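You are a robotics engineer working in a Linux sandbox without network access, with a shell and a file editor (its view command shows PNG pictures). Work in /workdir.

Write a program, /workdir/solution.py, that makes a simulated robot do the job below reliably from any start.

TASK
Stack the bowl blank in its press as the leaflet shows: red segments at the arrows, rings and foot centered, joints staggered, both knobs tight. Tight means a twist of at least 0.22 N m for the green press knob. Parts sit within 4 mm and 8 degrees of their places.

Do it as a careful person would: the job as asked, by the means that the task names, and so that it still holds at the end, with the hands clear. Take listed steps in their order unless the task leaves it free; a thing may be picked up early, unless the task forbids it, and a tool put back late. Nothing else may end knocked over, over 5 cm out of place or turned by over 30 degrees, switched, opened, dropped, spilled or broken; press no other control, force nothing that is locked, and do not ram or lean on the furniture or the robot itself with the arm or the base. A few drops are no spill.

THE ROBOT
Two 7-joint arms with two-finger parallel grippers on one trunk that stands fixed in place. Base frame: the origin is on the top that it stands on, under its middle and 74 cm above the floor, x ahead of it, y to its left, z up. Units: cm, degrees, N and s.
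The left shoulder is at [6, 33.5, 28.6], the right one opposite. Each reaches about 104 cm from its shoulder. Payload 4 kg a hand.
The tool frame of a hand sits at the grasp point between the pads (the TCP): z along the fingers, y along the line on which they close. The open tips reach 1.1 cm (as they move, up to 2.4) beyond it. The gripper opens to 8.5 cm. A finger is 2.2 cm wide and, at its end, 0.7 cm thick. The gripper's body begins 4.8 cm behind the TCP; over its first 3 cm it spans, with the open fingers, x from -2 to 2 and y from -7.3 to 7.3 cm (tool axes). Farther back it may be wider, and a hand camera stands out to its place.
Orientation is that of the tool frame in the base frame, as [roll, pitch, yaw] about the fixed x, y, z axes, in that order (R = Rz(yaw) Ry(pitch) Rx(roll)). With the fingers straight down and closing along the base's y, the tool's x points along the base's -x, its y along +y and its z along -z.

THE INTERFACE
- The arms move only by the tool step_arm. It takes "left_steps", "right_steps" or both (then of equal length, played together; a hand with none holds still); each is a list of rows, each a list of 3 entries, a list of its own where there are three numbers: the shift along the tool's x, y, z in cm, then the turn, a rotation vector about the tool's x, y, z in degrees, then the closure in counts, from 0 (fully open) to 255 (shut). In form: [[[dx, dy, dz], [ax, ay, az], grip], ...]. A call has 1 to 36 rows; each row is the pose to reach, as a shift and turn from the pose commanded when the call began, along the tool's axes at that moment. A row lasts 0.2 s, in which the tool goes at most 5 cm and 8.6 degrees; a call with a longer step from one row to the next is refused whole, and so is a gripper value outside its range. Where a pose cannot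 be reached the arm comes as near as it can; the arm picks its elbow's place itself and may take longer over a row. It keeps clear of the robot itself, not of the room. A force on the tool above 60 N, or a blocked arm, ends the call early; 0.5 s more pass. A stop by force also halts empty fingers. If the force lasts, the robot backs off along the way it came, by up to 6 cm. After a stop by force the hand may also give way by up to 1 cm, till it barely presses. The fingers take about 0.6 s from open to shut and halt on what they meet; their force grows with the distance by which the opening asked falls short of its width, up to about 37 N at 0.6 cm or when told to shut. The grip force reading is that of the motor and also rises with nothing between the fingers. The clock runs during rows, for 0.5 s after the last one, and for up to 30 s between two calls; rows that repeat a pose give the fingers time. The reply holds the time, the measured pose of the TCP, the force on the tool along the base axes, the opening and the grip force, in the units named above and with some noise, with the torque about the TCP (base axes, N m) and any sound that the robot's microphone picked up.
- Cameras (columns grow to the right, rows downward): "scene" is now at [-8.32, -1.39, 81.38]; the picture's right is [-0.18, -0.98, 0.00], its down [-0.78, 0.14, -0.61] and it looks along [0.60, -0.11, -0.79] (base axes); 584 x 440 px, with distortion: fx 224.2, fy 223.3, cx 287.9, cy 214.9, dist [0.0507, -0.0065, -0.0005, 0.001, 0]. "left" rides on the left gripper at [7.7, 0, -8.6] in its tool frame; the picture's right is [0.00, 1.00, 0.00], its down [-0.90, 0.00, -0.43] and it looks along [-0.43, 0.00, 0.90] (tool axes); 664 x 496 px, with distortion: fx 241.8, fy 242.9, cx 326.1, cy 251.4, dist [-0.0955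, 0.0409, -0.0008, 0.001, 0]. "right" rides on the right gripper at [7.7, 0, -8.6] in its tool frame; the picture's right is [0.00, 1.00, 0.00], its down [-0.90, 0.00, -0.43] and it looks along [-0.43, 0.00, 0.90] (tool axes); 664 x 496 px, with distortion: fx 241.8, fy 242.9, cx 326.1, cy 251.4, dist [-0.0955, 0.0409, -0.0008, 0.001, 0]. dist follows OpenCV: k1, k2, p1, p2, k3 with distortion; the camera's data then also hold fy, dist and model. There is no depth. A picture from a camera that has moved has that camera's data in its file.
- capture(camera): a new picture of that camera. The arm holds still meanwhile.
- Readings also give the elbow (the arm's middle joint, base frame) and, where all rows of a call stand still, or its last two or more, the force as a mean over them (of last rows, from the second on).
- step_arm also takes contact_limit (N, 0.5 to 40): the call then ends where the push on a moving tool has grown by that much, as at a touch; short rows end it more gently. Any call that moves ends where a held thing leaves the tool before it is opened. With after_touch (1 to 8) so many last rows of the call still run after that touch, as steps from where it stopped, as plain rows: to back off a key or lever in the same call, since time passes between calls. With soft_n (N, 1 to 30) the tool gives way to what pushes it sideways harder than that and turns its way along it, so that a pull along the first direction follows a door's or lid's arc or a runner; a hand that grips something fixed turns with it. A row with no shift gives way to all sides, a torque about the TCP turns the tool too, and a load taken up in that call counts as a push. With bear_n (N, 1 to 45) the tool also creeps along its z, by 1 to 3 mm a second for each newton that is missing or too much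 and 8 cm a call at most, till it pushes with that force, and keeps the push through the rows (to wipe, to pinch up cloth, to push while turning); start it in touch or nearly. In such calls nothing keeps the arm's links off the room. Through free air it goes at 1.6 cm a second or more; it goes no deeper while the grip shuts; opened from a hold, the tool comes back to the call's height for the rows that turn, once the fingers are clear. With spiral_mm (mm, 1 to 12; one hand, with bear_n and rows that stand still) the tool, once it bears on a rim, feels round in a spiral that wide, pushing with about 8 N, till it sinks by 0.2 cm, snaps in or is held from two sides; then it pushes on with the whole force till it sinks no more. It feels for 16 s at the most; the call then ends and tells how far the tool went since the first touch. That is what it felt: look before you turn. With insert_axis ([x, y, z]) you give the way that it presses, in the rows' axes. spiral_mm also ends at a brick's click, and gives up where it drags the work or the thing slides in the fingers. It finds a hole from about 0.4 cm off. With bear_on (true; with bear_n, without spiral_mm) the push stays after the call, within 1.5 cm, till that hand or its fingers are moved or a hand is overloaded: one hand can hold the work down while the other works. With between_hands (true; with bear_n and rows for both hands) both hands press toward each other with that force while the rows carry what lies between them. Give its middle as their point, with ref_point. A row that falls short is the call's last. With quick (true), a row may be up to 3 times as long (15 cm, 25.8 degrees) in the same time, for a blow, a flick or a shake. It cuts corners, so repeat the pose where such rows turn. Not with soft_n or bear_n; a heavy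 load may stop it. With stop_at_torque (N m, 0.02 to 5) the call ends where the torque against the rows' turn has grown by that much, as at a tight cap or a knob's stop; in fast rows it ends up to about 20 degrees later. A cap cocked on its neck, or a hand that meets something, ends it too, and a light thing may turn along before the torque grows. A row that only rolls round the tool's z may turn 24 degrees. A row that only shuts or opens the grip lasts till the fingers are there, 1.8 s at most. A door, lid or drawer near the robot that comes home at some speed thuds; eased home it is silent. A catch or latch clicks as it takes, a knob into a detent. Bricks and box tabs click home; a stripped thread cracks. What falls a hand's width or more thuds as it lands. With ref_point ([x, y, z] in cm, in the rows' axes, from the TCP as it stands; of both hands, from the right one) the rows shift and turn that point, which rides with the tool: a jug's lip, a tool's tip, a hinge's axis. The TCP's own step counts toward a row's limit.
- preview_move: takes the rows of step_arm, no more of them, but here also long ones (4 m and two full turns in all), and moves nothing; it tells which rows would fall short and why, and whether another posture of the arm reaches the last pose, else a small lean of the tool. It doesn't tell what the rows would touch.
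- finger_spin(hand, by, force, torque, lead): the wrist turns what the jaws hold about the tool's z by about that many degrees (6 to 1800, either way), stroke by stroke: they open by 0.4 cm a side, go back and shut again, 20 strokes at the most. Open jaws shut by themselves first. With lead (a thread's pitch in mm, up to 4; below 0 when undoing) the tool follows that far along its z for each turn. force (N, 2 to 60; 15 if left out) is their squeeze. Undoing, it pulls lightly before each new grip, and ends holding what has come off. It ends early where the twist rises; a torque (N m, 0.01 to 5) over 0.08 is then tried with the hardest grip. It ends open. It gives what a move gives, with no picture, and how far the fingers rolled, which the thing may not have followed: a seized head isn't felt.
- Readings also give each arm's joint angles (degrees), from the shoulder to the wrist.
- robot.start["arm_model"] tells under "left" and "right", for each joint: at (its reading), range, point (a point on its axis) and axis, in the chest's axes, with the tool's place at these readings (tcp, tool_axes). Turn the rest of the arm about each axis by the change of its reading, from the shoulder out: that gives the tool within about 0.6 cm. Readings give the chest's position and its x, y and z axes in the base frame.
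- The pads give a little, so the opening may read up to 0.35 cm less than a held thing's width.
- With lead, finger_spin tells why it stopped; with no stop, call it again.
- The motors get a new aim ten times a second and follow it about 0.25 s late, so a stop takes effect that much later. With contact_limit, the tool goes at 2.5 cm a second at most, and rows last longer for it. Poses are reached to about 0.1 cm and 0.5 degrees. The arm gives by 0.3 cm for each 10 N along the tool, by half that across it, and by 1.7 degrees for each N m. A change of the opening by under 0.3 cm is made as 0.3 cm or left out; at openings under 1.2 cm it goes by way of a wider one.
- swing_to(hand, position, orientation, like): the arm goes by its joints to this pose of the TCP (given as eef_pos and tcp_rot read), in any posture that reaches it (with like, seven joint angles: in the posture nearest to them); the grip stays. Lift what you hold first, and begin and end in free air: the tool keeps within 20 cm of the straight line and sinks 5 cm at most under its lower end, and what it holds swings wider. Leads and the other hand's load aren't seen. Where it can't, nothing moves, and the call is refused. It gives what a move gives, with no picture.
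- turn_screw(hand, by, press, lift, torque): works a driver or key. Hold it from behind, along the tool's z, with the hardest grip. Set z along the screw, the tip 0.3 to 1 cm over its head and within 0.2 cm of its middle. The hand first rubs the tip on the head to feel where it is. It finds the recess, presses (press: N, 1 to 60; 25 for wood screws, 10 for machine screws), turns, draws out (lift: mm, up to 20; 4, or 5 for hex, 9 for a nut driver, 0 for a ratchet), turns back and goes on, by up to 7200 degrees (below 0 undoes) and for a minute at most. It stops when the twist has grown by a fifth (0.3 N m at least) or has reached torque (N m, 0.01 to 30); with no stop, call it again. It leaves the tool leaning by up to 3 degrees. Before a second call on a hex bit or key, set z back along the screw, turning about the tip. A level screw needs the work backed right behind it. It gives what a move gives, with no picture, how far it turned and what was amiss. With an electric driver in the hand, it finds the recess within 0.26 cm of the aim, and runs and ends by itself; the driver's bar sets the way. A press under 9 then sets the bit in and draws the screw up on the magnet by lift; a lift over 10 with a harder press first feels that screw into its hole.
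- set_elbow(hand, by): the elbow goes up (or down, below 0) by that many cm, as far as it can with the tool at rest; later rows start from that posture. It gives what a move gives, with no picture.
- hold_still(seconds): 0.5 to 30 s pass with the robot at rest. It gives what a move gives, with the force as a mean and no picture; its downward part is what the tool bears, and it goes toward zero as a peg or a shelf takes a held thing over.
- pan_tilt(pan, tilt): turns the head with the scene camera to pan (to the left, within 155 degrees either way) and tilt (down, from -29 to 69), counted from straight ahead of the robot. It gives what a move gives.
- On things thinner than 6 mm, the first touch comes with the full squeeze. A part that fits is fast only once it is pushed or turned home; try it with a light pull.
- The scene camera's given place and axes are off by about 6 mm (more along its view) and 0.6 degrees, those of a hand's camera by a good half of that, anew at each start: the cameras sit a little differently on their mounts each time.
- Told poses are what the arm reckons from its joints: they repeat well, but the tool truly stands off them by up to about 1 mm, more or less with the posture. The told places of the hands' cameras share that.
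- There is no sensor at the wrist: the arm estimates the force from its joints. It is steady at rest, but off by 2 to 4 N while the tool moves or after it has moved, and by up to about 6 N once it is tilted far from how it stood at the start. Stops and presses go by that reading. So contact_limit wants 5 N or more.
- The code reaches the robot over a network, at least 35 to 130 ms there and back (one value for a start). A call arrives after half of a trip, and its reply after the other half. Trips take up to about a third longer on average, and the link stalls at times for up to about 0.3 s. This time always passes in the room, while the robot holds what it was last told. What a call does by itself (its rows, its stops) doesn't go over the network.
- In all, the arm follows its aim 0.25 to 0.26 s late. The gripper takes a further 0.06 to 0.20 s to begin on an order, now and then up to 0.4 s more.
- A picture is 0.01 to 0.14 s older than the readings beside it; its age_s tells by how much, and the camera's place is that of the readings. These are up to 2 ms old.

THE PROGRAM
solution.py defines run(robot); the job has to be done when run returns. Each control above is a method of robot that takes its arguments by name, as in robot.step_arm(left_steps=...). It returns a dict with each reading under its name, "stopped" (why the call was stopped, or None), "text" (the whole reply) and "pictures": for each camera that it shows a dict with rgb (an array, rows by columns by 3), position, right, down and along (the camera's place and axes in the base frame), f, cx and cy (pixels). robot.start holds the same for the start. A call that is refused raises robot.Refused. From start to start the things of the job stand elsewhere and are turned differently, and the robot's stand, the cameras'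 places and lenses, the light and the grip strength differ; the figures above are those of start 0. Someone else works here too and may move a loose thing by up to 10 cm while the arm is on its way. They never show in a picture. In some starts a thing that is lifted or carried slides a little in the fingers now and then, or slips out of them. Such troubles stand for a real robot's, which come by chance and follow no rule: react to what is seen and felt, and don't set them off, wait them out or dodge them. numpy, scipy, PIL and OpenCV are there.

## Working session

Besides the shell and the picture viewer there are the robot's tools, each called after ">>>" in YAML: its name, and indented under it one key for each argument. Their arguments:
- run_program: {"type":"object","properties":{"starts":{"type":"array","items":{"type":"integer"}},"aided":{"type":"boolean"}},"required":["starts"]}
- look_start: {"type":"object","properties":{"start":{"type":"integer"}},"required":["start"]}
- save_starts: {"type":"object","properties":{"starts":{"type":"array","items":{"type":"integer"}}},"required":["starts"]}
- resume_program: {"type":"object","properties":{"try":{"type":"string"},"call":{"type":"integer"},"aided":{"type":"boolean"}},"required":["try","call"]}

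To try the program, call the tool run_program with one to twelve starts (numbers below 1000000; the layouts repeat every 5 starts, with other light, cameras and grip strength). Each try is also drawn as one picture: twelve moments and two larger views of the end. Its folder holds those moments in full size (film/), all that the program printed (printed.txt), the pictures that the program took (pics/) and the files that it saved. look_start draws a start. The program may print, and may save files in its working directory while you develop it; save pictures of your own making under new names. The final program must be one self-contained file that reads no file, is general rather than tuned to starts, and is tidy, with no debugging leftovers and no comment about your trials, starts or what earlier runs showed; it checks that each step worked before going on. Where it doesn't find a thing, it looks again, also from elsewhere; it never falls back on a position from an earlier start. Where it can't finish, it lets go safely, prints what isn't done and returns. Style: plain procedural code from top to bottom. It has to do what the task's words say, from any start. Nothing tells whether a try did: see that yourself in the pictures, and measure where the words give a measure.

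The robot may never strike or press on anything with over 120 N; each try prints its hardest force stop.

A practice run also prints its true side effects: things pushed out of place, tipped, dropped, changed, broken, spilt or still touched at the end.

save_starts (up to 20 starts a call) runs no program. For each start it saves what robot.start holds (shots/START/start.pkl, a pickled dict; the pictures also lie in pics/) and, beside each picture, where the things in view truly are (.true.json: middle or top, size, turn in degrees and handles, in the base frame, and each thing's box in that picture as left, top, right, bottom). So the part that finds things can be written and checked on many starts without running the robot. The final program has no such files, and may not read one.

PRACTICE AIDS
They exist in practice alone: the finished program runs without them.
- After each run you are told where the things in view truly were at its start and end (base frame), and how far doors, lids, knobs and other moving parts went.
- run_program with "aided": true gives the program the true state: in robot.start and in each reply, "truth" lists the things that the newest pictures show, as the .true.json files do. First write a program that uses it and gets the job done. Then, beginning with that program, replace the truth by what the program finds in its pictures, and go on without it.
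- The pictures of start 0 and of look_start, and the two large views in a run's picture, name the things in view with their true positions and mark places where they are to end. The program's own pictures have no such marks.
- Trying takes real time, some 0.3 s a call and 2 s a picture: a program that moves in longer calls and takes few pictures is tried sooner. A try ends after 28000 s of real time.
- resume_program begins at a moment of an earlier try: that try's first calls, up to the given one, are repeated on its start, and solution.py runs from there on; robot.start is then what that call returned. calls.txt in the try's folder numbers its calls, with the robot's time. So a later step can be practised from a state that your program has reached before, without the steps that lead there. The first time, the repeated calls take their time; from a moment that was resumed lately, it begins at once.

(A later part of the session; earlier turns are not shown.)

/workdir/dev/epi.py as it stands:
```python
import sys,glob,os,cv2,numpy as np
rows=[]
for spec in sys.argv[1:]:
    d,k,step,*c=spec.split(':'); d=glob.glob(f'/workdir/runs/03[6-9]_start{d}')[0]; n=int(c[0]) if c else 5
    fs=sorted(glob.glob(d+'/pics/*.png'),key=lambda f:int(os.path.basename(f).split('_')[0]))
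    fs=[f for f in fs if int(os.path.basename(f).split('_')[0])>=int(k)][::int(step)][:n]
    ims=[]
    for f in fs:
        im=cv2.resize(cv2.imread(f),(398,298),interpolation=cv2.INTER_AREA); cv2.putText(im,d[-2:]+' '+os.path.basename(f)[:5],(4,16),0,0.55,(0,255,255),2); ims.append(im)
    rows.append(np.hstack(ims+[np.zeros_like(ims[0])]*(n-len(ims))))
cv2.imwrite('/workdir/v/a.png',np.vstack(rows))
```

```bash
cd /workdir; cat src/e_task.py
```

```text
# ---------------------------------------------------------------- choosing how to hold a part

# A knob is turned in strokes, each of which begins with the wrist wound back.
STROKE, WOUND_BACK = 160, 80


def grips(point, width, depth, sides, tilts):
    """Ways to hold a part across this width, with the tips so deep below the point. Earlier tilts are better."""
    result = []
    for side, (rank, tilt) in itertools.product(sides, enumerate(tilts)):
        lean = np.radians(abs(tilt))
        back = tip_length(width) + (1.1 * np.sin(lean) - depth) / np.cos(lean)
        result.append(dict(tool=pointing(point, side, tilt) @ pose((0, 0, -back)), width=width, cost=0.5 * rank))
    return result


def grips_round(point, closing, width, angles=np.arange(0, 360, 22.5)):
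    """Ways to hold a part at a point from all round the axis along which the jaws close, more or less deeply."""
    axis = pose(point, {"x": (0, 0, 90), "y": (0, 0, 0), "z": (90, 0, 0)}[closing])
    return [dict(tool=axis @ pointing((0, 0, 0), side, angle) @ pose((0, 0, beyond - tip_length(width))),
                 width=width, cost=cost)
            for side in (0, 180) for angle in angles for beyond, cost in ((0.6, 0), (0, 0.7), (-0.4, 2))]


# The grips by which parts go into the press, and those by which they may be moved about on the bench.
GRIPS = {
    "segment": grips((0, 0, 2.2), 2.4, 1.42, (90, -90), (30, 20, 10, 0, 40)),
    "large ring": grips((5.9, 0, 1.8), 2.6, 1.6, (90, -90), (10, 0)),
    "small ring": grips((4.5, 0, 1.8), 3.0, 1.6, (90, -90), (10, 0)),
    "foot": grips((0, 0, 2.8), 4.4, 1.4, (0,), (10, 0, 20)),
    "bar": grips((0, 0, 2.2), 3.6, 2.0, (0,), (25, 35, 15)),
    "knob": grips((0, 0, 2.5), 3.75, 2.0, (0,), (0,)),
}
ODD_GRIPS = {
    "segment": [grip for closing, width in (("x", 2.4), ("y", 4.0), ("z", 2.2))
                for grip in grips_round((0, 0, 1.1), closing, width)],
    "large ring": grips_round((5.9, 0, 0.95), "x", 2.6, (-20, 0, 20)),
    "small ring": grips_round((4.5, 0, 0.95), "x", 3.0, (-20, 0, 20)),
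    "foot": grips_round((0, 0, 2.35), "y", 4.4, (-20, 0, 20)),
    "bar": [grip for x in (0, -4, 4) for grip in grips_round((x, 0, 1.1), "y", 3.6, range(-40, 41, 20))
            + grips_round((x, 0, 1.1), "z", 2.2, range(-40, 41, 20))],
    "knob": grips_round((0, 0, 2.45), "y", 3.75) + grips_round((0, 0, 2.45), "x", 4.1),
}
# A part that can't be set upright in one go is first let go with one of these directions downward.
HALFWAY = {
    "segment": [(1, 0, 0), (-1, 0, 0), (-0.26, 0.97, 0)],
    "bar": [(0, 0.77, -0.64), (0, -0.77, -0.64)],
    "knob": [(0, 1, 0)],
}


def hold_costs(kind, places, choices, play, things, avoid=()):
    """The cost of holding a part: by hand, by grip, and by which of the places it is taken to have."""
    points, solids = cloud(things), bodies(things)
    costs = np.full((len(HANDS), len(choices), len(places)), float(RULED_OUT))
    for g, p in np.ndindex(costs.shape[1:]):
        tool = places[p] @ choices[g]["tool"]
        too_flat = tool[2, 2] > -0.45 or abs(tool[2, 1]) > 0.7
        if too_flat or any(np.linalg.norm(difference(tool, other)) < 7 for other in avoid):
            continue
        for h, hand in enumerate(HANDS):
            costs[h, g, p] = (strain(hand, tool) + 0.5 * strain(hand, raised(tool, TRAVEL_Z)) + 3 * abs(tool[2, 1])
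                              + 0.002 * abs(wrapped(heading(tool) - heading(state["aim"][hand]))))
            if choices is GRIPS["knob"]:
                costs[h, g, p] += 0.05 * abs(wrapped(heading(tool) - bearing(hand, tool) - WOUND_BACK))
        if costs[:, g, p].min() < RULED_OUT:
            floor = max(MAT_TOP, heights(kind, places[p]).min())
            costs[:, g, p] += crowding(tool, choices[g]["width"] + play, points, solids, floor)
    return costs


def best_choice(costs):
    """The part, goal, hand and grip to use next: the hardest pair of the best matching of parts to goals."""
    least = costs.min((2, 3)).clip(None, RULED_OUT)
    pairs = [pair for pair in zip(*linear_sum_assignment(least)) if least[pair] < RULED_OUT]
    if not pairs:
        return None
    i, j = max(pairs, key=lambda pair: least[pair] + least[:, pair[1]].min())
    return i, j, *np.unravel_index(costs[i, j].argmin(), costs.shape[2:])


def plan(kind, parts, goals, choices):
    """Chooses a part, a goal, a hand and a grip that the arm can carry out, or gives None.

    Each goal is a list of poses, any of which will do. The fingers open less only where room is short.
    """
    puts = [hold_costs(kind, goal, choices, 0.8, surroundings(*parts)) for goal in goals]
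    for play in (1.3, 0.7) if parts and goals else ():
        picks = [hold_costs(kind, part["pose"] @ twins(kind), choices, play + 0.3, surroundings(part), misses(part))
                 for part in parts]
        further = np.zeros((len(parts), len(goals), 1, 1)) + [
            [grip["cost"] + 2 * (hand in state["parked"]) for grip in choices] for hand in HANDS]
        rehearsed = set()
        while choice := best_choice(further + [[take.min(2) + put.min(2) for put in puts] for take in picks]):
            i, j, h, g = choice
            p, q = picks[i][h, g].argmin(), puts[j][h, g].argmin()
            hand, part, goal, grip = HANDS[h], parts[i], goals[j][q], choices[g]
            grasp = twins(kind)[p] @ grip["tool"]
            if choice not in rehearsed:
                rehearsed.add(choice)
                further[choice] += max(0, reach_cost(hand, [part["pose"] @ grasp, goal @ grip["tool"]]) - 3)
                log("  try", kind, show(parts[i]["pose"]), show(goals[j][q]), HANDS[h], g, "cost %.1f %.1f further %.1f" % (picks[i][h, g, p], puts[j][h, g, q], further[choice]))  #D
                continue
            make_room(hand)
            if clear_of_robot(hand, part["pose"] @ grasp):
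                log("PLAN", kind, show(parts[i]["pose"]), show(goals[j][q]), HANDS[h], g, play, "cost %.1f %.1f further %.1f" % (picks[i][h, g, p], puts[j][h, g, q], further[choice]), len(rehearsed))  #D
                return dict(hand=hand, part=part, goal=goal, grip=grip, grasp=grasp, play=play)
            picks[i][h, g, p] = RULED_OUT
            rehearsed -= {(i, other, h, g) for other in range(len(goals))}
    return None


# ---------------------------------------------------------------- picking and placing

HOVER_FIT = 0.72


def lost_at(kind, place):
    """Notes where a search for the kind should begin; older views no longer count."""
    state["last seen"][kind], state["views"] = [place], []


def holding(hand):
    return abs(reading(hand, "width") - state["held"][hand]["width"] + 0.1) < 0.45


def upward(tool):
    """The way up in the plane of the pads, on which the fingers pass a part without brushing it."""
    return (0, 0, 1) - tool[2, 1] * tool[:3, 1]


def let_go(hand, play=0.8):
    held = state["held"].pop(hand, None)
    set_opening(hand, min(WIDE, (held["width"] if held else reading(hand, "width")) + play))
    move(hand, shifted(state["aim"][hand], 5 * upward(state["aim"][hand])), 1.5)


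def sight_loose(hand, part):
    """The pose of a loose part as seen from close by. None if it isn't there."""
    view, kind, others = look(hand), part["kind"], surroundings(part)
    slack = np.array([0.2, 0.2, 0.2, 2, 2, 2]) if part["astray"] else ON_FLOOR
    place, share = fit(kind, part["pose"], [view], slack, others)
    if share < 0.9:
        steps = np.arange(-0.9, 1, 0.3) / (1 + part["astray"])
        guesses = [nudged(part["pose"], np.array([x, y, 0, 0, 0, yaw]))
                   for x in steps for y in steps for yaw in (-6, 0, 6)]
        place, share = best_of([(place, share), best_fit(kind, part["pose"], guesses, view, slack, others)])
    log("pick", kind, show(place), "%.2f" % share, "moved", place[:3, 3] - part["pose"][:3, 3])  #D
    if share < HOVER_FIT or colour_seen(kind, mapped(place, core(kind)), [view], others) is None:
        return None
    return place if part["astray"] else on_mat(kind, place)


def pick(job):
    """Takes a loose part, coming from above in the plane of the pads. Tells whether the hand now holds it."""
    hand, part, grasp, grip = job["hand"], job["part"], job["grasp"], job["grip"]
    kind, tool = part["kind"], part["pose"] @ grasp
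    up = upward(tool) * (min(np.ptp(heights(kind, part["pose"])), 3.5) + 0.5)
    state["opening"][hand] = grip["width"] + job["play"]
    state["misses"].append((part["pose"], tool))
    if not reach(hand, shifted(tool, up + (0, 0, 1.3)), tool):
        return False
    place = sight_loose(hand, part)
    state["loose"] = loose_but([part])
    lost_at(kind, part["pose"])
    if place is None:
        log("NOTE not there", kind, show(part["pose"]))  #D
        return False
    move(hand, shifted(place @ grasp, up), touching=True)
    state["held"][hand] = dict(kind=kind, width=grip["width"], pose=inverse(grip["tool"]), slid=False,
                               origin=place @ grasp @ inverse(grip["tool"]))
    if move(hand, place @ grasp, 0.5, contact_limit=10):
        set_opening(hand, grip["width"] - 0.9)
        if holding(hand):
            state["misses"].pop()
            return True
    log("NOTE grasp failed", kind, extra(state["readings"])[:60], reading(hand, "width"))  #D
    let_go(hand, job["play"])
    return False


def held_pose(hand, tool):
    return tool @ state["held"][hand]["pose"]


def tool_for(hand, place):
    return place @ inverse(state["held"][hand]["pose"])


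def gap_above(hand, place):
    return held_pose(hand, measured(hand))[2, 3] - place[2, 3]


def sight_held(hand):
    """Measures how the part sits in the hand: as before, or slid along the pads and turned between them."""
    view, held = look(hand), state["held"][hand]
    kind, tool = held["kind"], view["tool"]
    part, share = fit(kind, tool @ held["pose"], [view], np.array([0.1, 0.1, 0.02, 0.3, 0.3, 0.7]), spans=NEAR)
    closing = np.abs(inverse(held["pose"])[:3, 1]) > 0.7
    for turns, give in (((0,), 0.7), ((-10, -5, 0, 5, 10), 6)):
        if share < 0.88:
            guesses = [tool @ pose((x, 0, z), (0, turn, 0)) @ held["pose"]
                       for x in np.arange(-0.9, 1, 0.3) for z in np.arange(-0.3, 1.9, 0.3) for turn in turns]
            slack = np.r_[np.where(closing, 0.1, 0.4), np.where(closing, give, 0.5)]
            slid, slid_share = best_fit(kind, part, guesses, view, slack)
            log("slide? %.2f %.2f" % (share, slid_share))  #D
            if slid_share > share + 0.12:
                part, share, held["slid"] = slid, slid_share, True
                log("NOTE slid", kind, "%.2f" % share, (inverse(tool) @ part @ inverse(held["pose"]))[:3, 3], turn_of(inverse(tool) @ part @ inverse(held["pose"])))  #D
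    change = inverse(tool @ held["pose"]) @ part  #D
    log("held", kind, show(part), "%.2f" % share, "change", change[:3, 3], turn_of(change))  #D
    if share > 0.55:
        held["pose"] = inverse(tool) @ part
    return view, share > 0.55


def lower(hand, place, start):
    """Lowers the held part from start cm above the place. Gives how far above it the part came to rest."""
    goal = tool_for(hand, place)
    move(hand, shifted(goal, (0, 0, start)), 0.6, touching=True)
    move(hand, shifted(goal, (0, 0, -0.12 - 0.2 * state["held"][hand]["slid"])), 0.15, touching=True, contact_limit=7)
    log("lowered: gap %.2f" % gap_above(hand, place))  #D
    return gap_above(hand, place)


def set_down(hand, place):
    """Takes the held part to this place, or else straight down, and lets go of it once it rests.

    If the part has fallen, it may have upset others, so all that was known of them is in doubt.
    """
    kind, goal = state["held"][hand]["kind"], tool_for(hand, place)
    if holding(hand):
        log("NOTE set down", kind, show(place))  #D
        reach(hand, shifted(goal, (0, 0, 4.5)), goal)
    if holding(hand):
        move(hand, raised(state["aim"][hand], goal[2, 3] - 1.5), 0.25, touching=True, contact_limit=6)
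    else:
        log("NOTE LOST", kind, show(measured(hand)))  #D
        state["loose"], state["in doubt"] = [], True
    lost_at(kind, measured(hand))
    let_go(hand, 1.2)


def lying(kind, down):
    """The pose of a part on a floor at the origin, with this direction of its own downward."""
    place = pose(turn=Rotation.align_vectors([(0, 0, -1)], [down])[0].as_rotvec(degrees=True))
    return shifted(place, (*-middle(kind, place)[:2], -heights(kind, place).min()))


def move_aside(part):
    """Sets a part that lies awkwardly on a free spot where one as large has lain. Tells whether it tried."""
    kind, points = part["kind"], cloud(surroundings(part))[:, :2]
    spots = [spot for other, spot in state["spots"]
             if radius_of(other) >= radius_of(kind) and (part["astray"] or apart(spot, part["pose"]) > 2)
             and np.linalg.norm(points - spot[:2, 3], axis=1).min() > radius_of(kind) + 1.2]
    spots.sort(key=lambda spot: 0.03 * apart(spot, part["pose"])
               + min(strain(hand, pointing(spot[:3, 3], bearing(hand, pointing(spot[:3, 3], 0)))) for hand in HANDS))
    for downs in ([(0, 0, -1)], HALFWAY.get(kind, [])):
        goals = [[spot @ turn @ lying(kind, down) for turn in turned(30)] for spot in spots[:3] for down in downs]
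        job = plan(kind, [part], goals, ODD_GRIPS[kind])
        log("NOTE move aside", kind, show(part["pose"]), len(spots), downs[:1], bool(job))  #D
        if job:
            if pick(job):
                set_down(job["hand"], job["goal"])
                state["misses"] = []
            return True
    return False


def clear_the_way(parts):
    """Moves the highest of these parts aside or, if none can be taken, a loose thing that lies next to one."""
    def distance(other):
        return min(apart(other["pose"], part["pose"]) - radius_of(part["kind"]) - radius_of(other["kind"])
                   for part in parts)

    for hand in HANDS:
        park(hand)
    parts = sorted(parts, key=lambda part: -middle(part["kind"], part["pose"])[2])
    neighbours = sorted((other for other in loose_but(parts) if distance(other) < 3), key=distance)
    if not any(move_aside(part) for part in parts + neighbours):
        state["loose"], state["views"], state["misses"] = [], [], []


def put_segment(hand, place):
    """Brings a held segment into the groove from outside, like a wedge between its neighbours."""
    outside = tool_for(hand, place @ pose((0.35, 0, 0)))
    move(hand, shifted(outside, (0, 0, 2.6)), touching=True)
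    entered = move(hand, shifted(outside, (0, 0, 0.9)), 0.3, touching=True, contact_limit=7)
    return entered and lower(hand, place, 0.9) < 0.4


def put_flat(hand, place):
    return lower(hand, place, 0.5) < 0.5


def put_bar(hand, place):
    return lower(hand, place, ROD_TOP + 0.3 - place[2, 3]) < 0.6


def put_knob(hand, place):
    """Sets the held knob over the tip of its rod and turns it until the thread holds against a light pull."""
    tip = raised(place, ROD_TOP)
    move(hand, shifted(tool_for(hand, tip), (0, 0, 0.3)), touching=True)
< truncated lines 306-322 >
...---------------------- turning the knobs

KNOB_GRIP = GRIPS["knob"][0]
# The twist asked of a knob, in N m: the 0.22 of the task, and a margin for the error of the arm's estimate.
TWIST = 0.35


def twist(hand, angle, step, **options):
    """Rolls the hand clockwise, following the thread. Tells whether it got all the way."""
    angles = np.linspace(0, angle, int(np.ceil(abs(angle) / step)) + 1)[1:]
    lead = THREAD_MM / 3600 * (angle > 0)
    poses = [state["aim"][hand] @ pose((0, 0, lead * turn), (0, 0, turn)) for turn in angles]
    return follow(hand, poses, touching=True, **options)


def knob_on_rod(hand, seat):
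    """The pose of the knob on this rod and its height above its seat, from a new view or else from other sides."""
    onward = np.copysign(40, wrapped(heading(state["aim"][hand]) - bearing(hand, state["aim"][hand])))
    for _ in range(4):
        view = look(hand)
        refit_press(view, [("knob", state["press"] @ seat)])
        seated = state["press"] @ seat
        guesses = [seated @ level(0, 0, z, yaw) for z in (-0.3, 0, 0.3, 0.6, 0.9) for yaw in range(0, 60, 10)]
        place, share = best_fit("knob", seated, guesses, view, np.array([0.3, 0.3, 0.3, 1, 1, 20]))
        log("knob seen", show(inverse(state["press"]) @ place), "%.2f" % share)  #D
        if share > 0.6:
            return level(*place[:3, 3], yaw_of(place)), place[2, 3] - seat[2, 3]
        twist(hand, onward, 14)
    raise RuntimeError("a knob is not seen on its rod")


def take_knob(hand, knob):
    """Grips the knob by two pairs of lobes, with the wrist wound back for a stroke."""
    width = KNOB_GRIP["width"]
    if state["opening"][hand] < width + 1.4:
        set_opening(hand, width + 1.4)
    along = bearing(hand, state["aim"][hand])
    wanted = along + WOUND_BACK + wrapped(yaw_of(knob) - along - WOUND_BACK, 60)
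    twist(hand, wrapped(heading(state["aim"][hand]) - along) - (wanted - along), 14)
    lift_elbow(hand, 4)
    if not move(hand, level(*knob[:3, 3], wanted) @ KNOB_GRIP["tool"], 0.5, contact_limit=12):
        return False
    set_opening(hand, width - 0.8)
    return abs(reading(hand, "width") - width) < 0.35


def knob_in_hand(hand):
    return level(*(state["aim"][hand] @ inverse(KNOB_GRIP["tool"]))[:3, 3], heading(state["aim"][hand]))


def run_down(hand, seat):
    """Screws a started knob down until it touches the bar, or is about to."""
    resisted = False
    for _ in range(8):
        set_opening(hand, KNOB_GRIP["width"] + 1.4)
        knob, height = knob_on_rod(hand, seat)
        strokes = round(height / (THREAD_MM / 10) * 360 / STROKE)
        if strokes < 1 or resisted and height < 0.2:
            return
        for _ in range(min(strokes, 8)):
            resisted = not (take_knob(hand, knob) and twist(hand, STROKE, 14, stop_at_torque=0.55))
            if resisted:
                break
            knob = knob_in_hand(hand)
    if height > 0.4:
        raise RuntimeError("a knob does not run down its rod")


def torque_after(hand, angle):
    twist(hand, angle, 3)
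    return reading(hand, "ft_torque")[2]


def wind_up(hand, knob, idle):
    """Turns a gripped knob in short steps, a stroke at most. Gives how far it went if it ended tight, else None.

    The torque reading errs anew with each step, so several are averaged. A knob that stands
    fast also shows in jaws that are pried open, or in a press that begins to turn along.
    """
    felt, turned_by, width, press = [], 0, reading(hand, "width"), state["press"]
    while turned_by < STROKE - 6:
        lately = np.mean(felt[-4:]) if len(felt) > 2 else TWIST
        step = 6 if lately < 0.2 else 2 if felt and felt[-1] > 0.5 else 3
        felt.append(torque_after(hand, step) - idle)
        turned_by += step
        if lately > 0.25 and len(felt) % 5 == 0:
            refit_press(look(hand), [("knob", knob)])
        lag = wrapped(heading(measured(hand)) - heading(state["aim"][hand]))  #D
        log("   twist %.0f T %.2f lag %.2f w %.2f" % (turned_by, felt[-1], lag, reading(hand, "width") - width), "STOP" if state["readings"]["stopped"] else "")  #D
        if (any(np.mean(felt[-count:]) > TWIST + 0.5 / np.sqrt(count) for count in range(1, len(felt) + 1))
                or lately > TWIST and reading(hand, "width") > width + 0.11
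                or wrapped(yaw_of(press) - yaw_of(state["press"])) > 2):
            return turned_by
    return None


def tighten(hand, seat):
    """Gives a knob one more stroke. Gives how far it went if it ended tight, else None."""
    make_room(hand)
    state["opening"][hand] = KNOB_GRIP["width"] + 1.4
    above = shifted(state["press"] @ seat @ KNOB_GRIP["tool"], (0, 0, 4.5))
    if not reach(hand, pointing(above[:3, 3], bearing(hand, above) + WOUND_BACK)):
        raise RuntimeError("a knob could not be reached")
    knob, _ = knob_on_rod(hand, seat)
    idles = [torque_after(hand, 3) for _ in range(6)]
    log("idle", np.array(idles))  #D
    turned_by = wind_up(hand, knob, np.mean(idles)) if take_knob(hand, knob) else None
    log("tighten", turned_by)  #D
    let_go(hand, 1.5)
    forget_aim(hand)
    return turned_by


def clamp():
    """Tightens the knobs in turn, so that the bar stays level, until each has been found tight twice in a row."""
    strokes = []
    for hand, seat in state["knobs"][::-1] * 7:
        strokes.append(tighten(hand, seat))
        if len(strokes) >= 4 and None not in strokes[-4:] and max(strokes[-2:]) < 45:
            return
    raise RuntimeError("the knobs did not come tight")


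# ---------------------------------------------------------------- building the stack

def hover_height(kind, seat):
    if kind in ("bar", "knob"):
        return ROD_TOP + 0.7 - seat[2, 3]
    return 2.8 if kind == "segment" else 1.0


def line_up(hand, seat):
    """Looks at the held part and the press, and goes to just above the seat. Gives the seat as seen, or None."""
    kind = state["held"][hand]["kind"]
    for _ in range(4):
        view, seen = sight_held(hand)
        press = refit_press(view, [(kind, held_pose(hand, view["tool"]))])
        if not seen or press is None or not holding(hand):
            return None
        hover = shifted(tool_for(hand, press @ seat), (0, 0, hover_height(kind, seat)))
        if apart(hover, state["aim"][hand]) < 0.45 and np.linalg.norm(difference(hover, state["aim"][hand])[3:]) < 2:
            return press @ seat
        over = raised(hover, max(hover[2, 3], state["aim"][hand][2, 3]))
        poses = between(state["aim"][hand], over) + between(over, hover, stride=3)
        if max(discomfort(hand, arm) for arm in rehearse(hand, posture_now(hand), poses)) >= RULED_OUT:
            log("NOTE line up out of reach")  #D
            return None
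        follow(hand, poses)
    return None


def deliver(hand, seat):
    """Carries the held part to its seat and puts it in. Tells whether it is in; if not, the hand ends empty."""
    kind = state["held"][hand]["kind"]
    put = {"segment": put_segment, "bar": put_bar, "knob": put_knob}.get(kind, put_flat)
    goal = tool_for(hand, state["press"] @ seat)
    if reach(hand, shifted(goal, (0, 0, hover_height(kind, seat) + 3)), goal):
        for offset in [(0, 0), (-0.1, 0), (0.1, 0), (0, 0.1), (0, -0.1), (-0.2, 0), (0.2, 0)]:
            place = line_up(hand, seat)
            if place is None:
                break
            if put(hand, place @ pose((*offset, 0))) and holding(hand):
                return True
            log("NOTE put failed", kind, offset)  #D
            move(hand, shifted(state["aim"][hand], (0, 0, hover_height(kind, seat) - gap_above(hand, place))), 1)
    set_down(hand, state["held"][hand]["origin"])
    return False


def exposed():
    """What can still be put right in the stack: the segments until a ring covers them, the rest until a knob is on."""
    if any(kind == "knob" for kind, _ in state["stack"]):
        return []
    return [(kind, seat) for kind, seat in state["stack"] if kind != "segment"] or state["stack"]


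def verdicts(view):
    """For each exposed part: 1 if the view shows it in its seat, else -1, or 0 if too little of it is in sight."""
    refit_press(view)
    result = []
    for kind, seat in exposed():
        wanted, slack = state["press"] @ seat, np.array([0.5, 0.5, 0.15, 2, 2, 5])
        others = [thing for thing in surroundings() if apart(thing[1], wanted) > 0.1]
        telling = len(visible_edges(view, kind, wanted, others)) > 0.15 * len(SHAPES[kind]["edges"])
        place, share = best_of(fit(kind, wanted, [view], slack, others, spans) for spans in (NEAR, FAR))
        error = np.abs(difference(place, wanted))
        sits = share > 0.8 and np.hypot(*error[:2]) < 0.3 and error[2] < 0.4 and np.linalg.norm(error[3:]) < 5
        log("   sits", kind, show(seat), telling, sits, "%.2f" % share, error)  #D
        result.append(1 if sits else -1 if telling else 0)
    return np.array(result, int)


def review():
    """Looks at the stack from all round, and strikes off what isn't in its seat, with all that rests on it."""
    things = exposed()
    votes = sum(verdicts(view) for views in views_over([state["press"][:3, 3]] if things else []) for view in views)
    upset = [seat for (_, seat), vote in zip(things, votes + np.zeros(len(things))) if vote < 0]
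    log("NOTE review", votes)  #D
    for kind, seat in things:
        if any(other is seat or other[2, 3] < seat[2, 3] - 1 for other in upset):
            state["stack"] = [thing for thing in state["stack"] if thing[1] is not seat]
            lost_at(kind, state["press"] @ seat)
    state["in doubt"] = bool(upset)


def bring(job):
    """Carries out a job that ends at a seat in the press. Tells whether all went well."""
    hand, kind, seat = job["hand"], job["part"]["kind"], inverse(state["press"]) @ job["goal"]
    if not (pick(job) and deliver(hand, seat)):
        return False
    if kind == "knob":
        del state["held"][hand]
        run_down(hand, seat)
        state["knobs"].append((hand, seat))
    let_go(hand)
    state["stack"].append((kind, seat))
    if kind != "knob":
        seen = verdicts(look(hand))
        state["in doubt"] = seen[-1] < 1 or seen.min() < 0
    log("NOTE in doubt" if state["in doubt"] else "placed", kind)  #D
    checkpoint()  #D
    if np.abs(reading(hand, "joint angles")[[2, 4]]).max() > 70:
        park(hand)
    return not state["in doubt"]


def build():
    """Fills the seats of the design in their order. What has gone astray or is in doubt is seen to first."""
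    setbacks = 0
    while steps := vacant():
        kind, wood, _ = steps[0]
        if setbacks > 24:
            raise RuntimeError(f"a {kind} could not be brought to its place")
        if not any(part["astray"] for part in state["loose"]):
            survey(kind)
        astray = [part for part in state["loose"] if part["astray"]]
        if astray:
            clear_the_way(astray)
            setbacks += 1
        elif state["in doubt"]:
            review()
        else:
            parts = of_wood(wood) if wood else loose(kind)
            goals = [state["press"] @ seat @ SHAPES[kind]["alike"] for *sort, seat in steps if sort == [kind, wood]]
            job = plan(kind, [part for part in parts if len(misses(part)) < 2], goals, GRIPS[kind])
            if job is None:
                clear_the_way(parts)
            setbacks += job is None or not bring(job)


# ---------------------------------------------------------------- the job

def design(arrows):
    """The kind, wood and seat of each part, in the order of the leaflet."""
    woods = {"red": arrows, "dark": arrows + 60, "pale": np.r_[arrows + 30, arrows + 90]}
    steps = [("segment", wood, level(0, 0, 0, angle) @ pose((GROOVE_RADIUS, 0, BOARD_TOP)))
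             for wood, angles in woods.items() for angle in angles]
    steps += [("large ring", None, level(0, 0, 4.3, 15)), ("small ring", None, level(0, 0, 6.1)),
              ("foot", None, level(0, 0, 7.9)), ("bar", None, level(0, 0, 10.7))]
    return steps + [("knob", None, level(x, 0, 13.0)) for x in (-ROD_X, ROD_X)]


def begin(robot):
    """Fills the state with what is known at the start."""
    state.clear()
    state.update({
        "robot": robot,
        "readings": dict(robot.start),
        "chest": pose(robot.start["chest position"]),
        "parked": set(),        # the hands that are out of the way
        "views": [],            # the latest views that still hold
        "loose": [],            # the parts known to lie on the bench
        "spots": [],            # where parts have lain
        "last seen": {},        # by kind: where a search should begin
        "misses": [],           # the grasps that have failed
        "stack": [],            # the parts in the press
        "in doubt": False,      # whether the stack needs another look
        "knobs": [],            # the hand and the seat of each knob that is on its rod
    })
    state["chest"][:3, :3] = np.transpose(robot.start["chest axes"])
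    by_hand = ("arm", "shoulder", "aim", "aim readings", "opening", "held", "camera on tool", "mount", "tint")
    state.update({name: {} for name in by_hand})
    for hand in HANDS:
        forget_aim(hand)
        picture = robot.start["pictures"][hand]
        state["arm"][hand] = {name: np.array(value, float) for name, value in robot.start["arm_model"][hand].items()}
        state["shoulder"][hand] = mapped(state["chest"], state["arm"][hand]["point"][1])
        state["camera on tool"][hand] = inverse(measured(hand)) @ make_view(hand, picture, WIDE)["told"]
        state["mount"][hand], state["tint"][hand], state["opening"][hand] = np.eye(4), np.zeros(3), WIDE
        state["views"].append(make_view(hand, picture, WIDE))


def take_stock():
    """Measures the press and the cameras, reads the arrows, and notes the parts that are in view."""
    first_views = state["views"]
    state["press"] = find_press()
    for hand in ("left", "right"):
        calibrate_hand(hand)
    state["design"] = design(arrow_angles())
    state["views"] = first_views + state["views"][-8:]
    take_in(state["views"][::-1])
    checkpoint()  #D


def give_up(trouble):
    """Tells what isn't done, sets down what a hand holds, and lets go."""
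    print(f"Not finished: {trouble}.")
    for kind in reversed(PARTS):
        if unplaced(kind):
            print(f"Not in the press: {unplaced(kind)} x {kind}.")
    print("The knobs are not known to be tight.")
    for hand in set(HANDS) - state["parked"]:
        if hand in state["held"]:
            set_down(hand, state["held"][hand]["origin"])
        else:
            let_go(hand, 1.4)


def run(robot):
    begin(robot)
    try:
        take_stock()
        build()
        clamp()
        print("The blank is stacked and both knobs are tight.")
    except (RuntimeError, robot.Refused) as trouble:
        give_up(trouble)
    for hand in HANDS:
        park(hand)
```

```bash
cd /workdir; ls runs/036_start48/pics/*.png | xargs -n1 basename | sort -n | tr '\n' ' ' | sed 's/.png//g; s/_left/L/g; s/_right/R/g'; echo; cat src/d_find.py
```

```text
000L 000R 000_scene 004L 007L 009L 013L 018R 020R 023R 028R 035L 037L 041L 043L 047L 054L 056L 064L 070L 076L 078L 086L 092L 095L 097L 101L 107L 109L 116L 120L 129L 131L 139L 145L 151L 153L 160L 163L 165L 169L 171L 176L 178L 182L 188L 190L 197L 204R 210R 212R 219R 225R 231R 233R 240R 246L 251L 253L 261L 264L 271L 273L 280L 283L 285L 290L 292L 296L 298L 301L 303L 307L 309L 312L 314L 317L 319L 322L 324L 328L 330L 333L 335L 338L 340L 343L 345L 348L 350L 354L 356L 360L 362L 365L 367L 372L 374L 379L 381L 384L 386L 391L 393L 397L 399L 402L 404L 408L 410L 416R 418R 421R 423R 431L 433L 436L 438L 453R 455R 459R 461R 466R 468R 473R 475R 479R 481R 486R 495R 497R 503L 505L 509L 511L 514L 516L 519L 521L 524L 526L 529L 531L 534L 536L 539L 541L 546L 548L 551L 553L 557L 559L 564L 566L 571L 573L 576L 578L 582L 584L 589L 591L 596R 606R 608R 614L 616L 619L 621L 624L 626L 629L 631L 634L 636L 639L 641L 644L 646L 649L 651L 654L 656L 661L 663L 669R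 672R 674R 679L 681L 684L 686L 689L 691L 694L 696L 699L 701L 704L 706L 709L 711L 715L 717L 720L 722L 725L 727L 732R 735R 737R 742L 744L 748L 750L 753L 755L 758L 760L 763L 765L 768L 770L 773L 775L 778L 780L 783L 785L 789L 791L 799R 810R 812R 815R 817R 822R 824R 828R 830R 835R 840R 842R 850R 859L 864L 866L 873L 878L 884L 886L 892L 899L 904L 909L 911L 916L 919L 924L 926L 931L 934L 939L 941L 946L 949L 951L 954L 956L 960L 962L 965L 970L 972L 978L 981L 983L 986L 988L 992L 994L 998L 1003L 1005L 1009L 1013L 1020L 1062L 1083L 1089L 1094L 1101L 1103L 1107L 1115L 1156L 1183L 1187L 1202L 1211L 1227L 1242L 


# ---------------------------------------------------------------- finding the things

GOOD_FIT = 0.85
CLEAR_OF_TRUNK = 22


def views_over(spots, height=TRAVEL_Z + 2, turns=(0, 120, -120)):
    """New views, two from each pose: over each spot in turn, and then again with the camera on another side."""
    for turn, spot in itertools.product(turns, spots):
        point, options = (max(spot[0], CLEAR_OF_TRUNK), spot[1], height), []
        for hand, extra_turn, tilt in itertools.product(HANDS, (0, 30, -30), (20, 10, 35)):
            tool = pointing(point, bearing(hand, pointing(point, 0)) + turn + extra_turn, tilt)
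            cost = strain(hand, tool) + 3 * (hand in state["parked"]) + 0.01 * abs(extra_turn) + 0.02 * abs(tilt - 20)
            options.append((cost, hand, tool))
        for cost, hand, tool in sorted(options, key=lambda option: option[0])[:4]:
            if cost > 8:
                break
            make_room(hand)
            if reach_cost(hand, [tool]) < RULED_OUT and clear_of_robot(hand, tool) and travel(hand, tool):
                look(hand)
                move(hand, tool @ pose((0, 6, 0)))
                look(hand)
                yield state["views"][-2:]
                break


def spot_in(view):
    """Where the view's middle meets the bench."""
    camera = camera_of(view)
    return camera[:3, 3] + camera[:3, 2] * camera[2, 3] / max(-camera[2, 2], 0.5)


def find_press():
    """The pose of the press, from the first views or else from new ones over the bench."""
    ahead = [np.array([45, y, 0]) for y in (0, -25, 25)]
    for views in itertools.chain([state["views"][::-1]], views_over(ahead, 36, (0, 90))):
        for view in views:
            fits = [fit("press", guess, [view], np.array([2, 2, 1, 1, 1, 20]))
                    for guess in candidates(view, "press", 0, spot_in(view), 40, 4)]
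            place, share = best_of(fits)
            if share > 0.8:
                return level(*place[:2, 3], 0, yaw_of(place))
    raise RuntimeError("the press was not found")


def calibrate_hand(hand):
    """Views the empty press from several sides to learn the camera's mount and its colour cast."""
    make_room(hand)
    for _ in range(3):
        centre, views = state["press"][:3, 3], []
        along = bearing(hand, pointing(centre, 0))
        order = np.sign(wrapped(heading(state["aim"][hand]) - along))
        for turn, tilt in ((110, 0), (40, 30), (-40, 0), (-110, 30)):
            if travel(hand, pointing((*centre[:2], TRAVEL_Z), along + order * turn, tilt)):
                views.append(look(hand))
        press, share = calibrate(views, state["press"]) if len(views) > 2 else (None, 0)
        log("calibrated", hand, show(press), share, state["mount"][hand][:3, 3], turn_of(state["mount"][hand]))  #D
        if share > GOOD_FIT:
            red, blue, green = SHAPES["press"]["colours"][0]
            colours = [colour_at(view, mapped(press, SHAPES["press"]["face"])) for view in views]
            state["press"], state["tint"][hand] = press, np.nanmedian(colours, 0) - (red, blue, np.log(green + 4))
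            return
        log("NOTE calibration again")  #D
        state["mount"][hand], state["views"] = np.eye(4), views
        state["press"] = find_press()
    raise RuntimeError("the press could not be measured")


def arrow_angles():
    """The directions of the three arrows in the frame of the press, from the latest views or else from new ones."""
    def redness(angle, views):
        points = mapped(state["press"] @ level(0, 0, FENCE_TOP, angle), [(3.1, 0.3, 0), (3.1, -0.3, 0), (3.8, 0, 0)])
        colours = np.array([colour_at(view, points) for view in views])
        return np.nanmean(colours[:, 0] + 0.5 * colours[:, 1])

    for views in itertools.chain([state["views"][-4:]], views_over([state["press"][:3, 3]])):
        scores = np.array([redness(angle, views) for angle in range(0, 360, 30)])
        first = int(np.argmax(scores.reshape(3, 4).min(0)))
        log("arrows", scores, first * 30)  #D
        if scores[first::4].min() > np.median(scores) + 0.1:
            return 30 * first + np.array([0, 120, 240])
    raise RuntimeError("the arrows of the press were not seen")


def colour_seen(kind, points, views, others):
    """The colour that the views show at the points, or None if a thing of this kind can't have it."""
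    colours = np.array([colour_at(view, points, others) for view in views])
    colours = colours[np.isfinite(colours).all(1)]
    return np.median(colours, 0) if len(colours) and np.median(colour_miss(kind, colours)) < 5 else None


def on_mat(kind, place):
    """The pose set level onto the mat, if it is nearly there; else None."""
    for twin in twins(kind):
        if lean_of(place @ twin) < 7 and abs((place @ twin)[2, 3] - MAT_TOP) < 0.3:
            return level(*middle(kind, place)[:2], MAT_TOP, yaw_of(place @ twin))
    return None


def borne_out(kind, place, first, others):
    """The part that the first view shows on the mat at this place, if other recent views agree on it; else None."""
    outline = mapped(place, SHAPES[kind]["outline"][:, :3])
    views = [first] + [view for view in state["views"]
                       if view is not first and in_sight(view, outline, others).mean() > 0.6]
    place, share = fit(kind, place, views, ON_FLOOR, others, NEAR)
    sight = camera_of(first)[:3, 3] - mapped(place, (0, 0, SHAPES[kind]["height"]))
    off_the_mat = [shifted(place, sight * rise / sight[2]) for rise in (-MAT_TOP, MAT_TOP)]
    if share < 0.9 and any(fit(kind, other, views, ON_FLOOR, others, NEAR)[1] > share + 0.08 for other in off_the_mat):
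        log("   other floor", kind, show(place), "%.2f" % share)  #D
        return None
    checks = [(view, *fit(kind, place, [view], np.array([0.2, 0.2, 0.1, 0.3, 0.3, 2]), others, NEAR)) for view in views]
    agreeing = [(view, at) for view, at, share in checks if share > GOOD_FIT]
    views = [view for view, _ in agreeing]
    if not any(apart(camera_of(views[0]), camera_of(view)) > 4 for view in views):
        return None
    share = np.mean([share for *_, share in checks])
    colour = colour_seen(kind, mapped(place, SHAPES[kind]["face"]), views, others)
    place = on_mat(kind, min(agreeing, key=lambda pair: apart(camera_of(pair[0]), place))[1])
    log("   checks", kind, show(place), np.array([c[2] for c in checks]), colour)  #D
    if share < GOOD_FIT or colour is None or place is None:
        return None
    return dict(kind=kind, pose=place, share=share, colour=colour, astray=False)


def misses(part):
    """The poses in which a hand has failed to take a part where this one lies."""
    return [tool for place, tool in state["misses"] if apart(place, part["pose"]) < 1]


def discover(kind, views):
    """Adds the parts of a kind that stand on the mat in these views, until all are known."""
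    def free(place):
        return not any(overlapping(kind, place, *thing) for thing in surroundings())

    fixed = [("press", state["press"])] + stacked()
    for view in views:
        if not lacking(kind):
            return
        fits = [fit(kind, guess, [view], others=fixed, spans=NEAR)
                for guess in candidates(view, kind, MAT_TOP, spot_in(view), 40, 2 + 2 * PARTS[kind]) if free(guess)]
        finds = [borne_out(kind, place, view, fixed) for place, share in fits if share > GOOD_FIT - 0.1]
        for part in sorted(filter(None, finds), key=lambda part: -part["share"]):
            if lacking(kind) and free(part["pose"]) and len(misses(part)) < 4:
                state["loose"].append(part)
                log("found", kind, show(part["pose"]), "%.2f" % part["share"], part["colour"])  #D
                if all(apart(part["pose"], spot) > 3 for _, spot in state["spots"]):
                    state["spots"].append((kind, part["pose"]))


def rummage(kind, views, spot, least):
    """Adds the parts of a kind that views from all sides show round the spot, in any pose, until all are known."""
    def known(place):
        return any(np.linalg.norm(middle(kind, place) - middle(kind, at)) < 1 if other == kind
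                   else overlapping(kind, place, other, at) for other, at in surroundings())

    if not lacking(kind):
        return
    clues = [clues_in(view, kind, surroundings()) for view in views]
    tried = [at for other, at in surroundings() if other == kind]
    top = max([BOARD_TOP] + [heights(*thing).max() for thing in stacked()] + [ROD_TOP] * (kind == "knob"))
    areas = [(BOARD_TOP - 0.6, spot, 28, 2 + 2 * PARTS[kind])]
    areas += [(floor, state["press"][:3, 3], 14, 2) for floor in np.arange(top, BOARD_TOP + 1, -3)]
    guesses = [guess for view in views for area in areas for guess in candidates(view, kind, *area)]
    for guess in sorted(guesses, key=lambda guess: np.linalg.norm(guess[:2, 3] - spot[:2])):
        if not lacking(kind) or any(apart(guess, other) < 1.7 for other in tried):
            continue
        tried.append(guess)
        points = mapped(guess, core(kind))
        useful = [clue for clue in clues if in_sight(clue["view"], points, surroundings()).mean() > 0.6]
        if len(useful) < 3:
            continue
        place, share = fit_any_pose(kind, guess, useful, surroundings())
        if share > 0.7: log("   any pose", kind, show(place), middle(kind, place), "%.2f" % share, len(useful), known(place))  #D
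        if share > least and not known(place):
            upright = on_mat(kind, place)
            points = mapped(place, core(kind)) if upright is None else mapped(upright, SHAPES[kind]["face"])
            colour = colour_seen(kind, points, views, surroundings())
            part = dict(kind=kind, pose=place if upright is None else upright, colour=colour, astray=upright is None)
            if colour is not None and len(misses(part)) < 4:
                state["loose"].append(part)
                log("NOTE rummaged", kind, show(part["pose"]), middle(kind, place), "%.2f" % share, part["astray"])  #D


def spots_for(kind):
    """Where a part of the kind may be: where one was last seen, near others, and at the places of the work."""
    places = state["last seen"].get(kind, []) + [part["pose"] for part in loose(kind)] + [state["press"]]
    spots = []
    for place in places + [spot for _, spot in state["spots"]]:
        if all(np.linalg.norm((place[:3, 3] - other)[:2]) > 14 for other in spots):
            spots.append(place[:3, 3])
    return spots


def take_in(views):
    for kind in PARTS:
        discover(kind, views)


def survey(kind):
    """Looks for parts of a kind until all are known: in the latest views, from over each spot, then all round it."""
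    discover(kind, state["views"][::-1])
    tour = views_over(spots_for(kind), turns=(0,))
    while lacking(kind) and (views := next(tour, None)):
        take_in(views)
    for least in (GOOD_FIT, GOOD_FIT - 0.08):
        for spot in spots_for(kind):
            if lacking(kind):
                views = sum(views_over([spot]), [])
                take_in(views)
                rummage(kind, views, spot, least)
    if lacking(kind):
        raise RuntimeError(f"a {kind} was not found")


def of_wood(wood):
    """The loose segments of this wood. As the light varies, the woods are told apart by ranking them."""
    pale, red = (sum(other == name for _, other, _ in vacant()) for name in ("pale", "red"))
    ranked = sorted(loose("segment"), key=lambda part: 1.5 * part["colour"][0] - part["colour"][2])
    others = sorted(ranked[pale:], key=lambda part: -part["colour"][0] - 0.3 * part["colour"][2])
    return {"pale": ranked[:pale], "red": others[:red], "dark": others[red:]}[wood]


def refit_press(view, held=()):
    """Updates the pose of the press from the view. Gives the pose as this very view has it, or None."""
    def fitted(guess):
        others = [(kind, guess @ place) for kind, place in state["stack"]] + list(held)
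        return fit("press", guess, [view], np.array([1, 1, 0.1, 0.3, 0.3, 5]), others)

    press, share = fitted(state["press"])
    log("press", show(press), "%.2f" % share)  #D
    if share < 0.6:
        guesses = candidates(view, "press", 0, state["press"][:3, 3], 14, 6)
        turns = [wrapped(yaw_of(guess) - yaw_of(state["press"]), 180) for guess in guesses]
        fits = [fitted(level(*guess[:3, 3], yaw_of(state["press"]) + turn)) for guess, turn in zip(guesses, turns)]
        press, share = best_of(fits + [(press, share)])
        log("NOTE press again", show(press), "%.2f" % share)  #D
        if share < 0.6:
            return None
    state["press"] = level(*press[:2, 3], 0, yaw_of(press))
    return press
```

View /workdir/runs/036_start48/film.png

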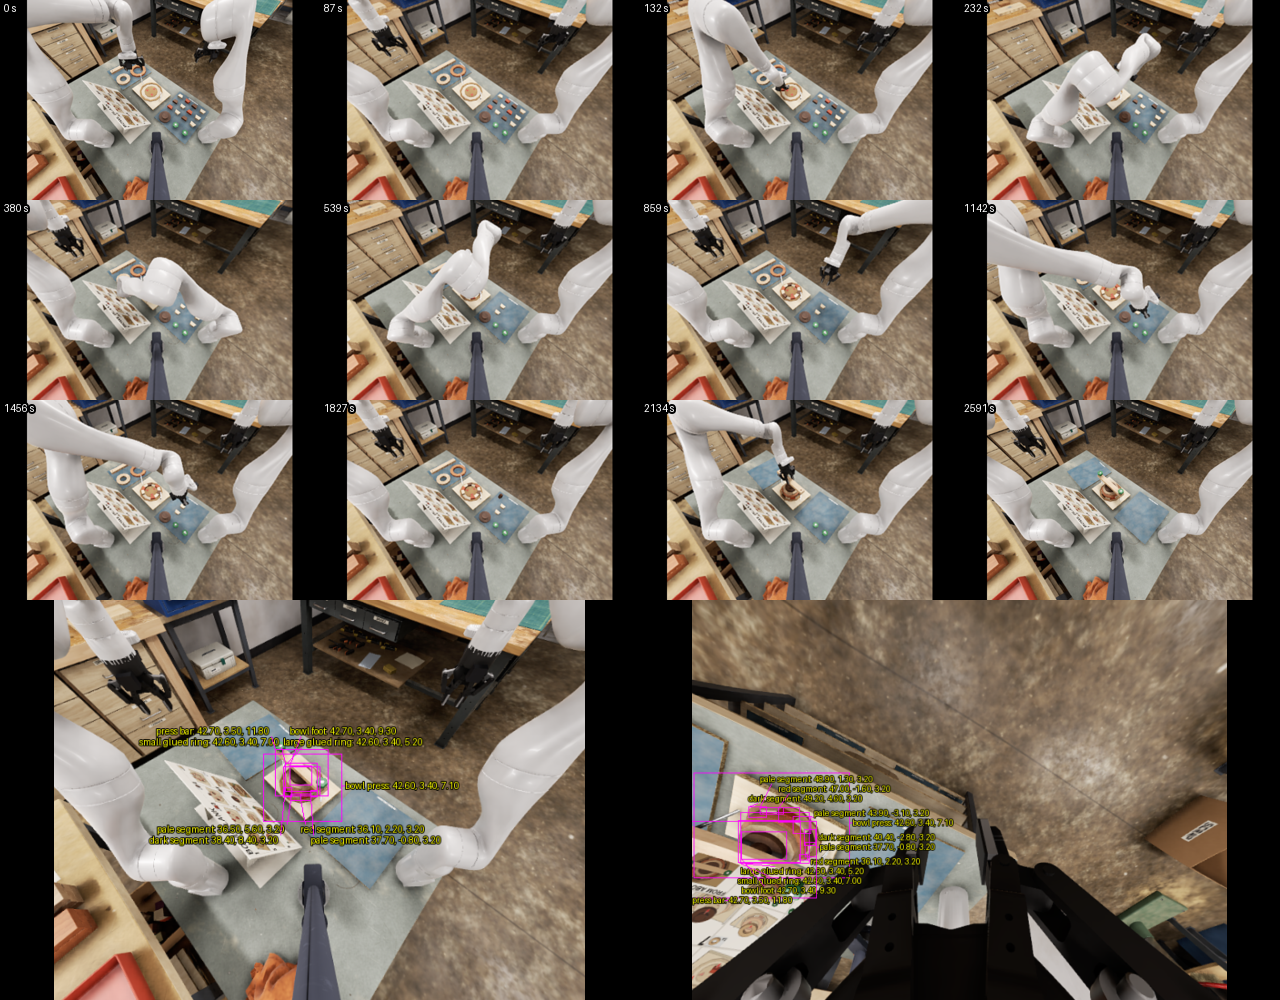

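```bash
cd /workdir; python3 dev/epi.py 48:240:1:4 48:264:1:4 48:283:2:4 48:303:3:4
```

```text
(no output)
```

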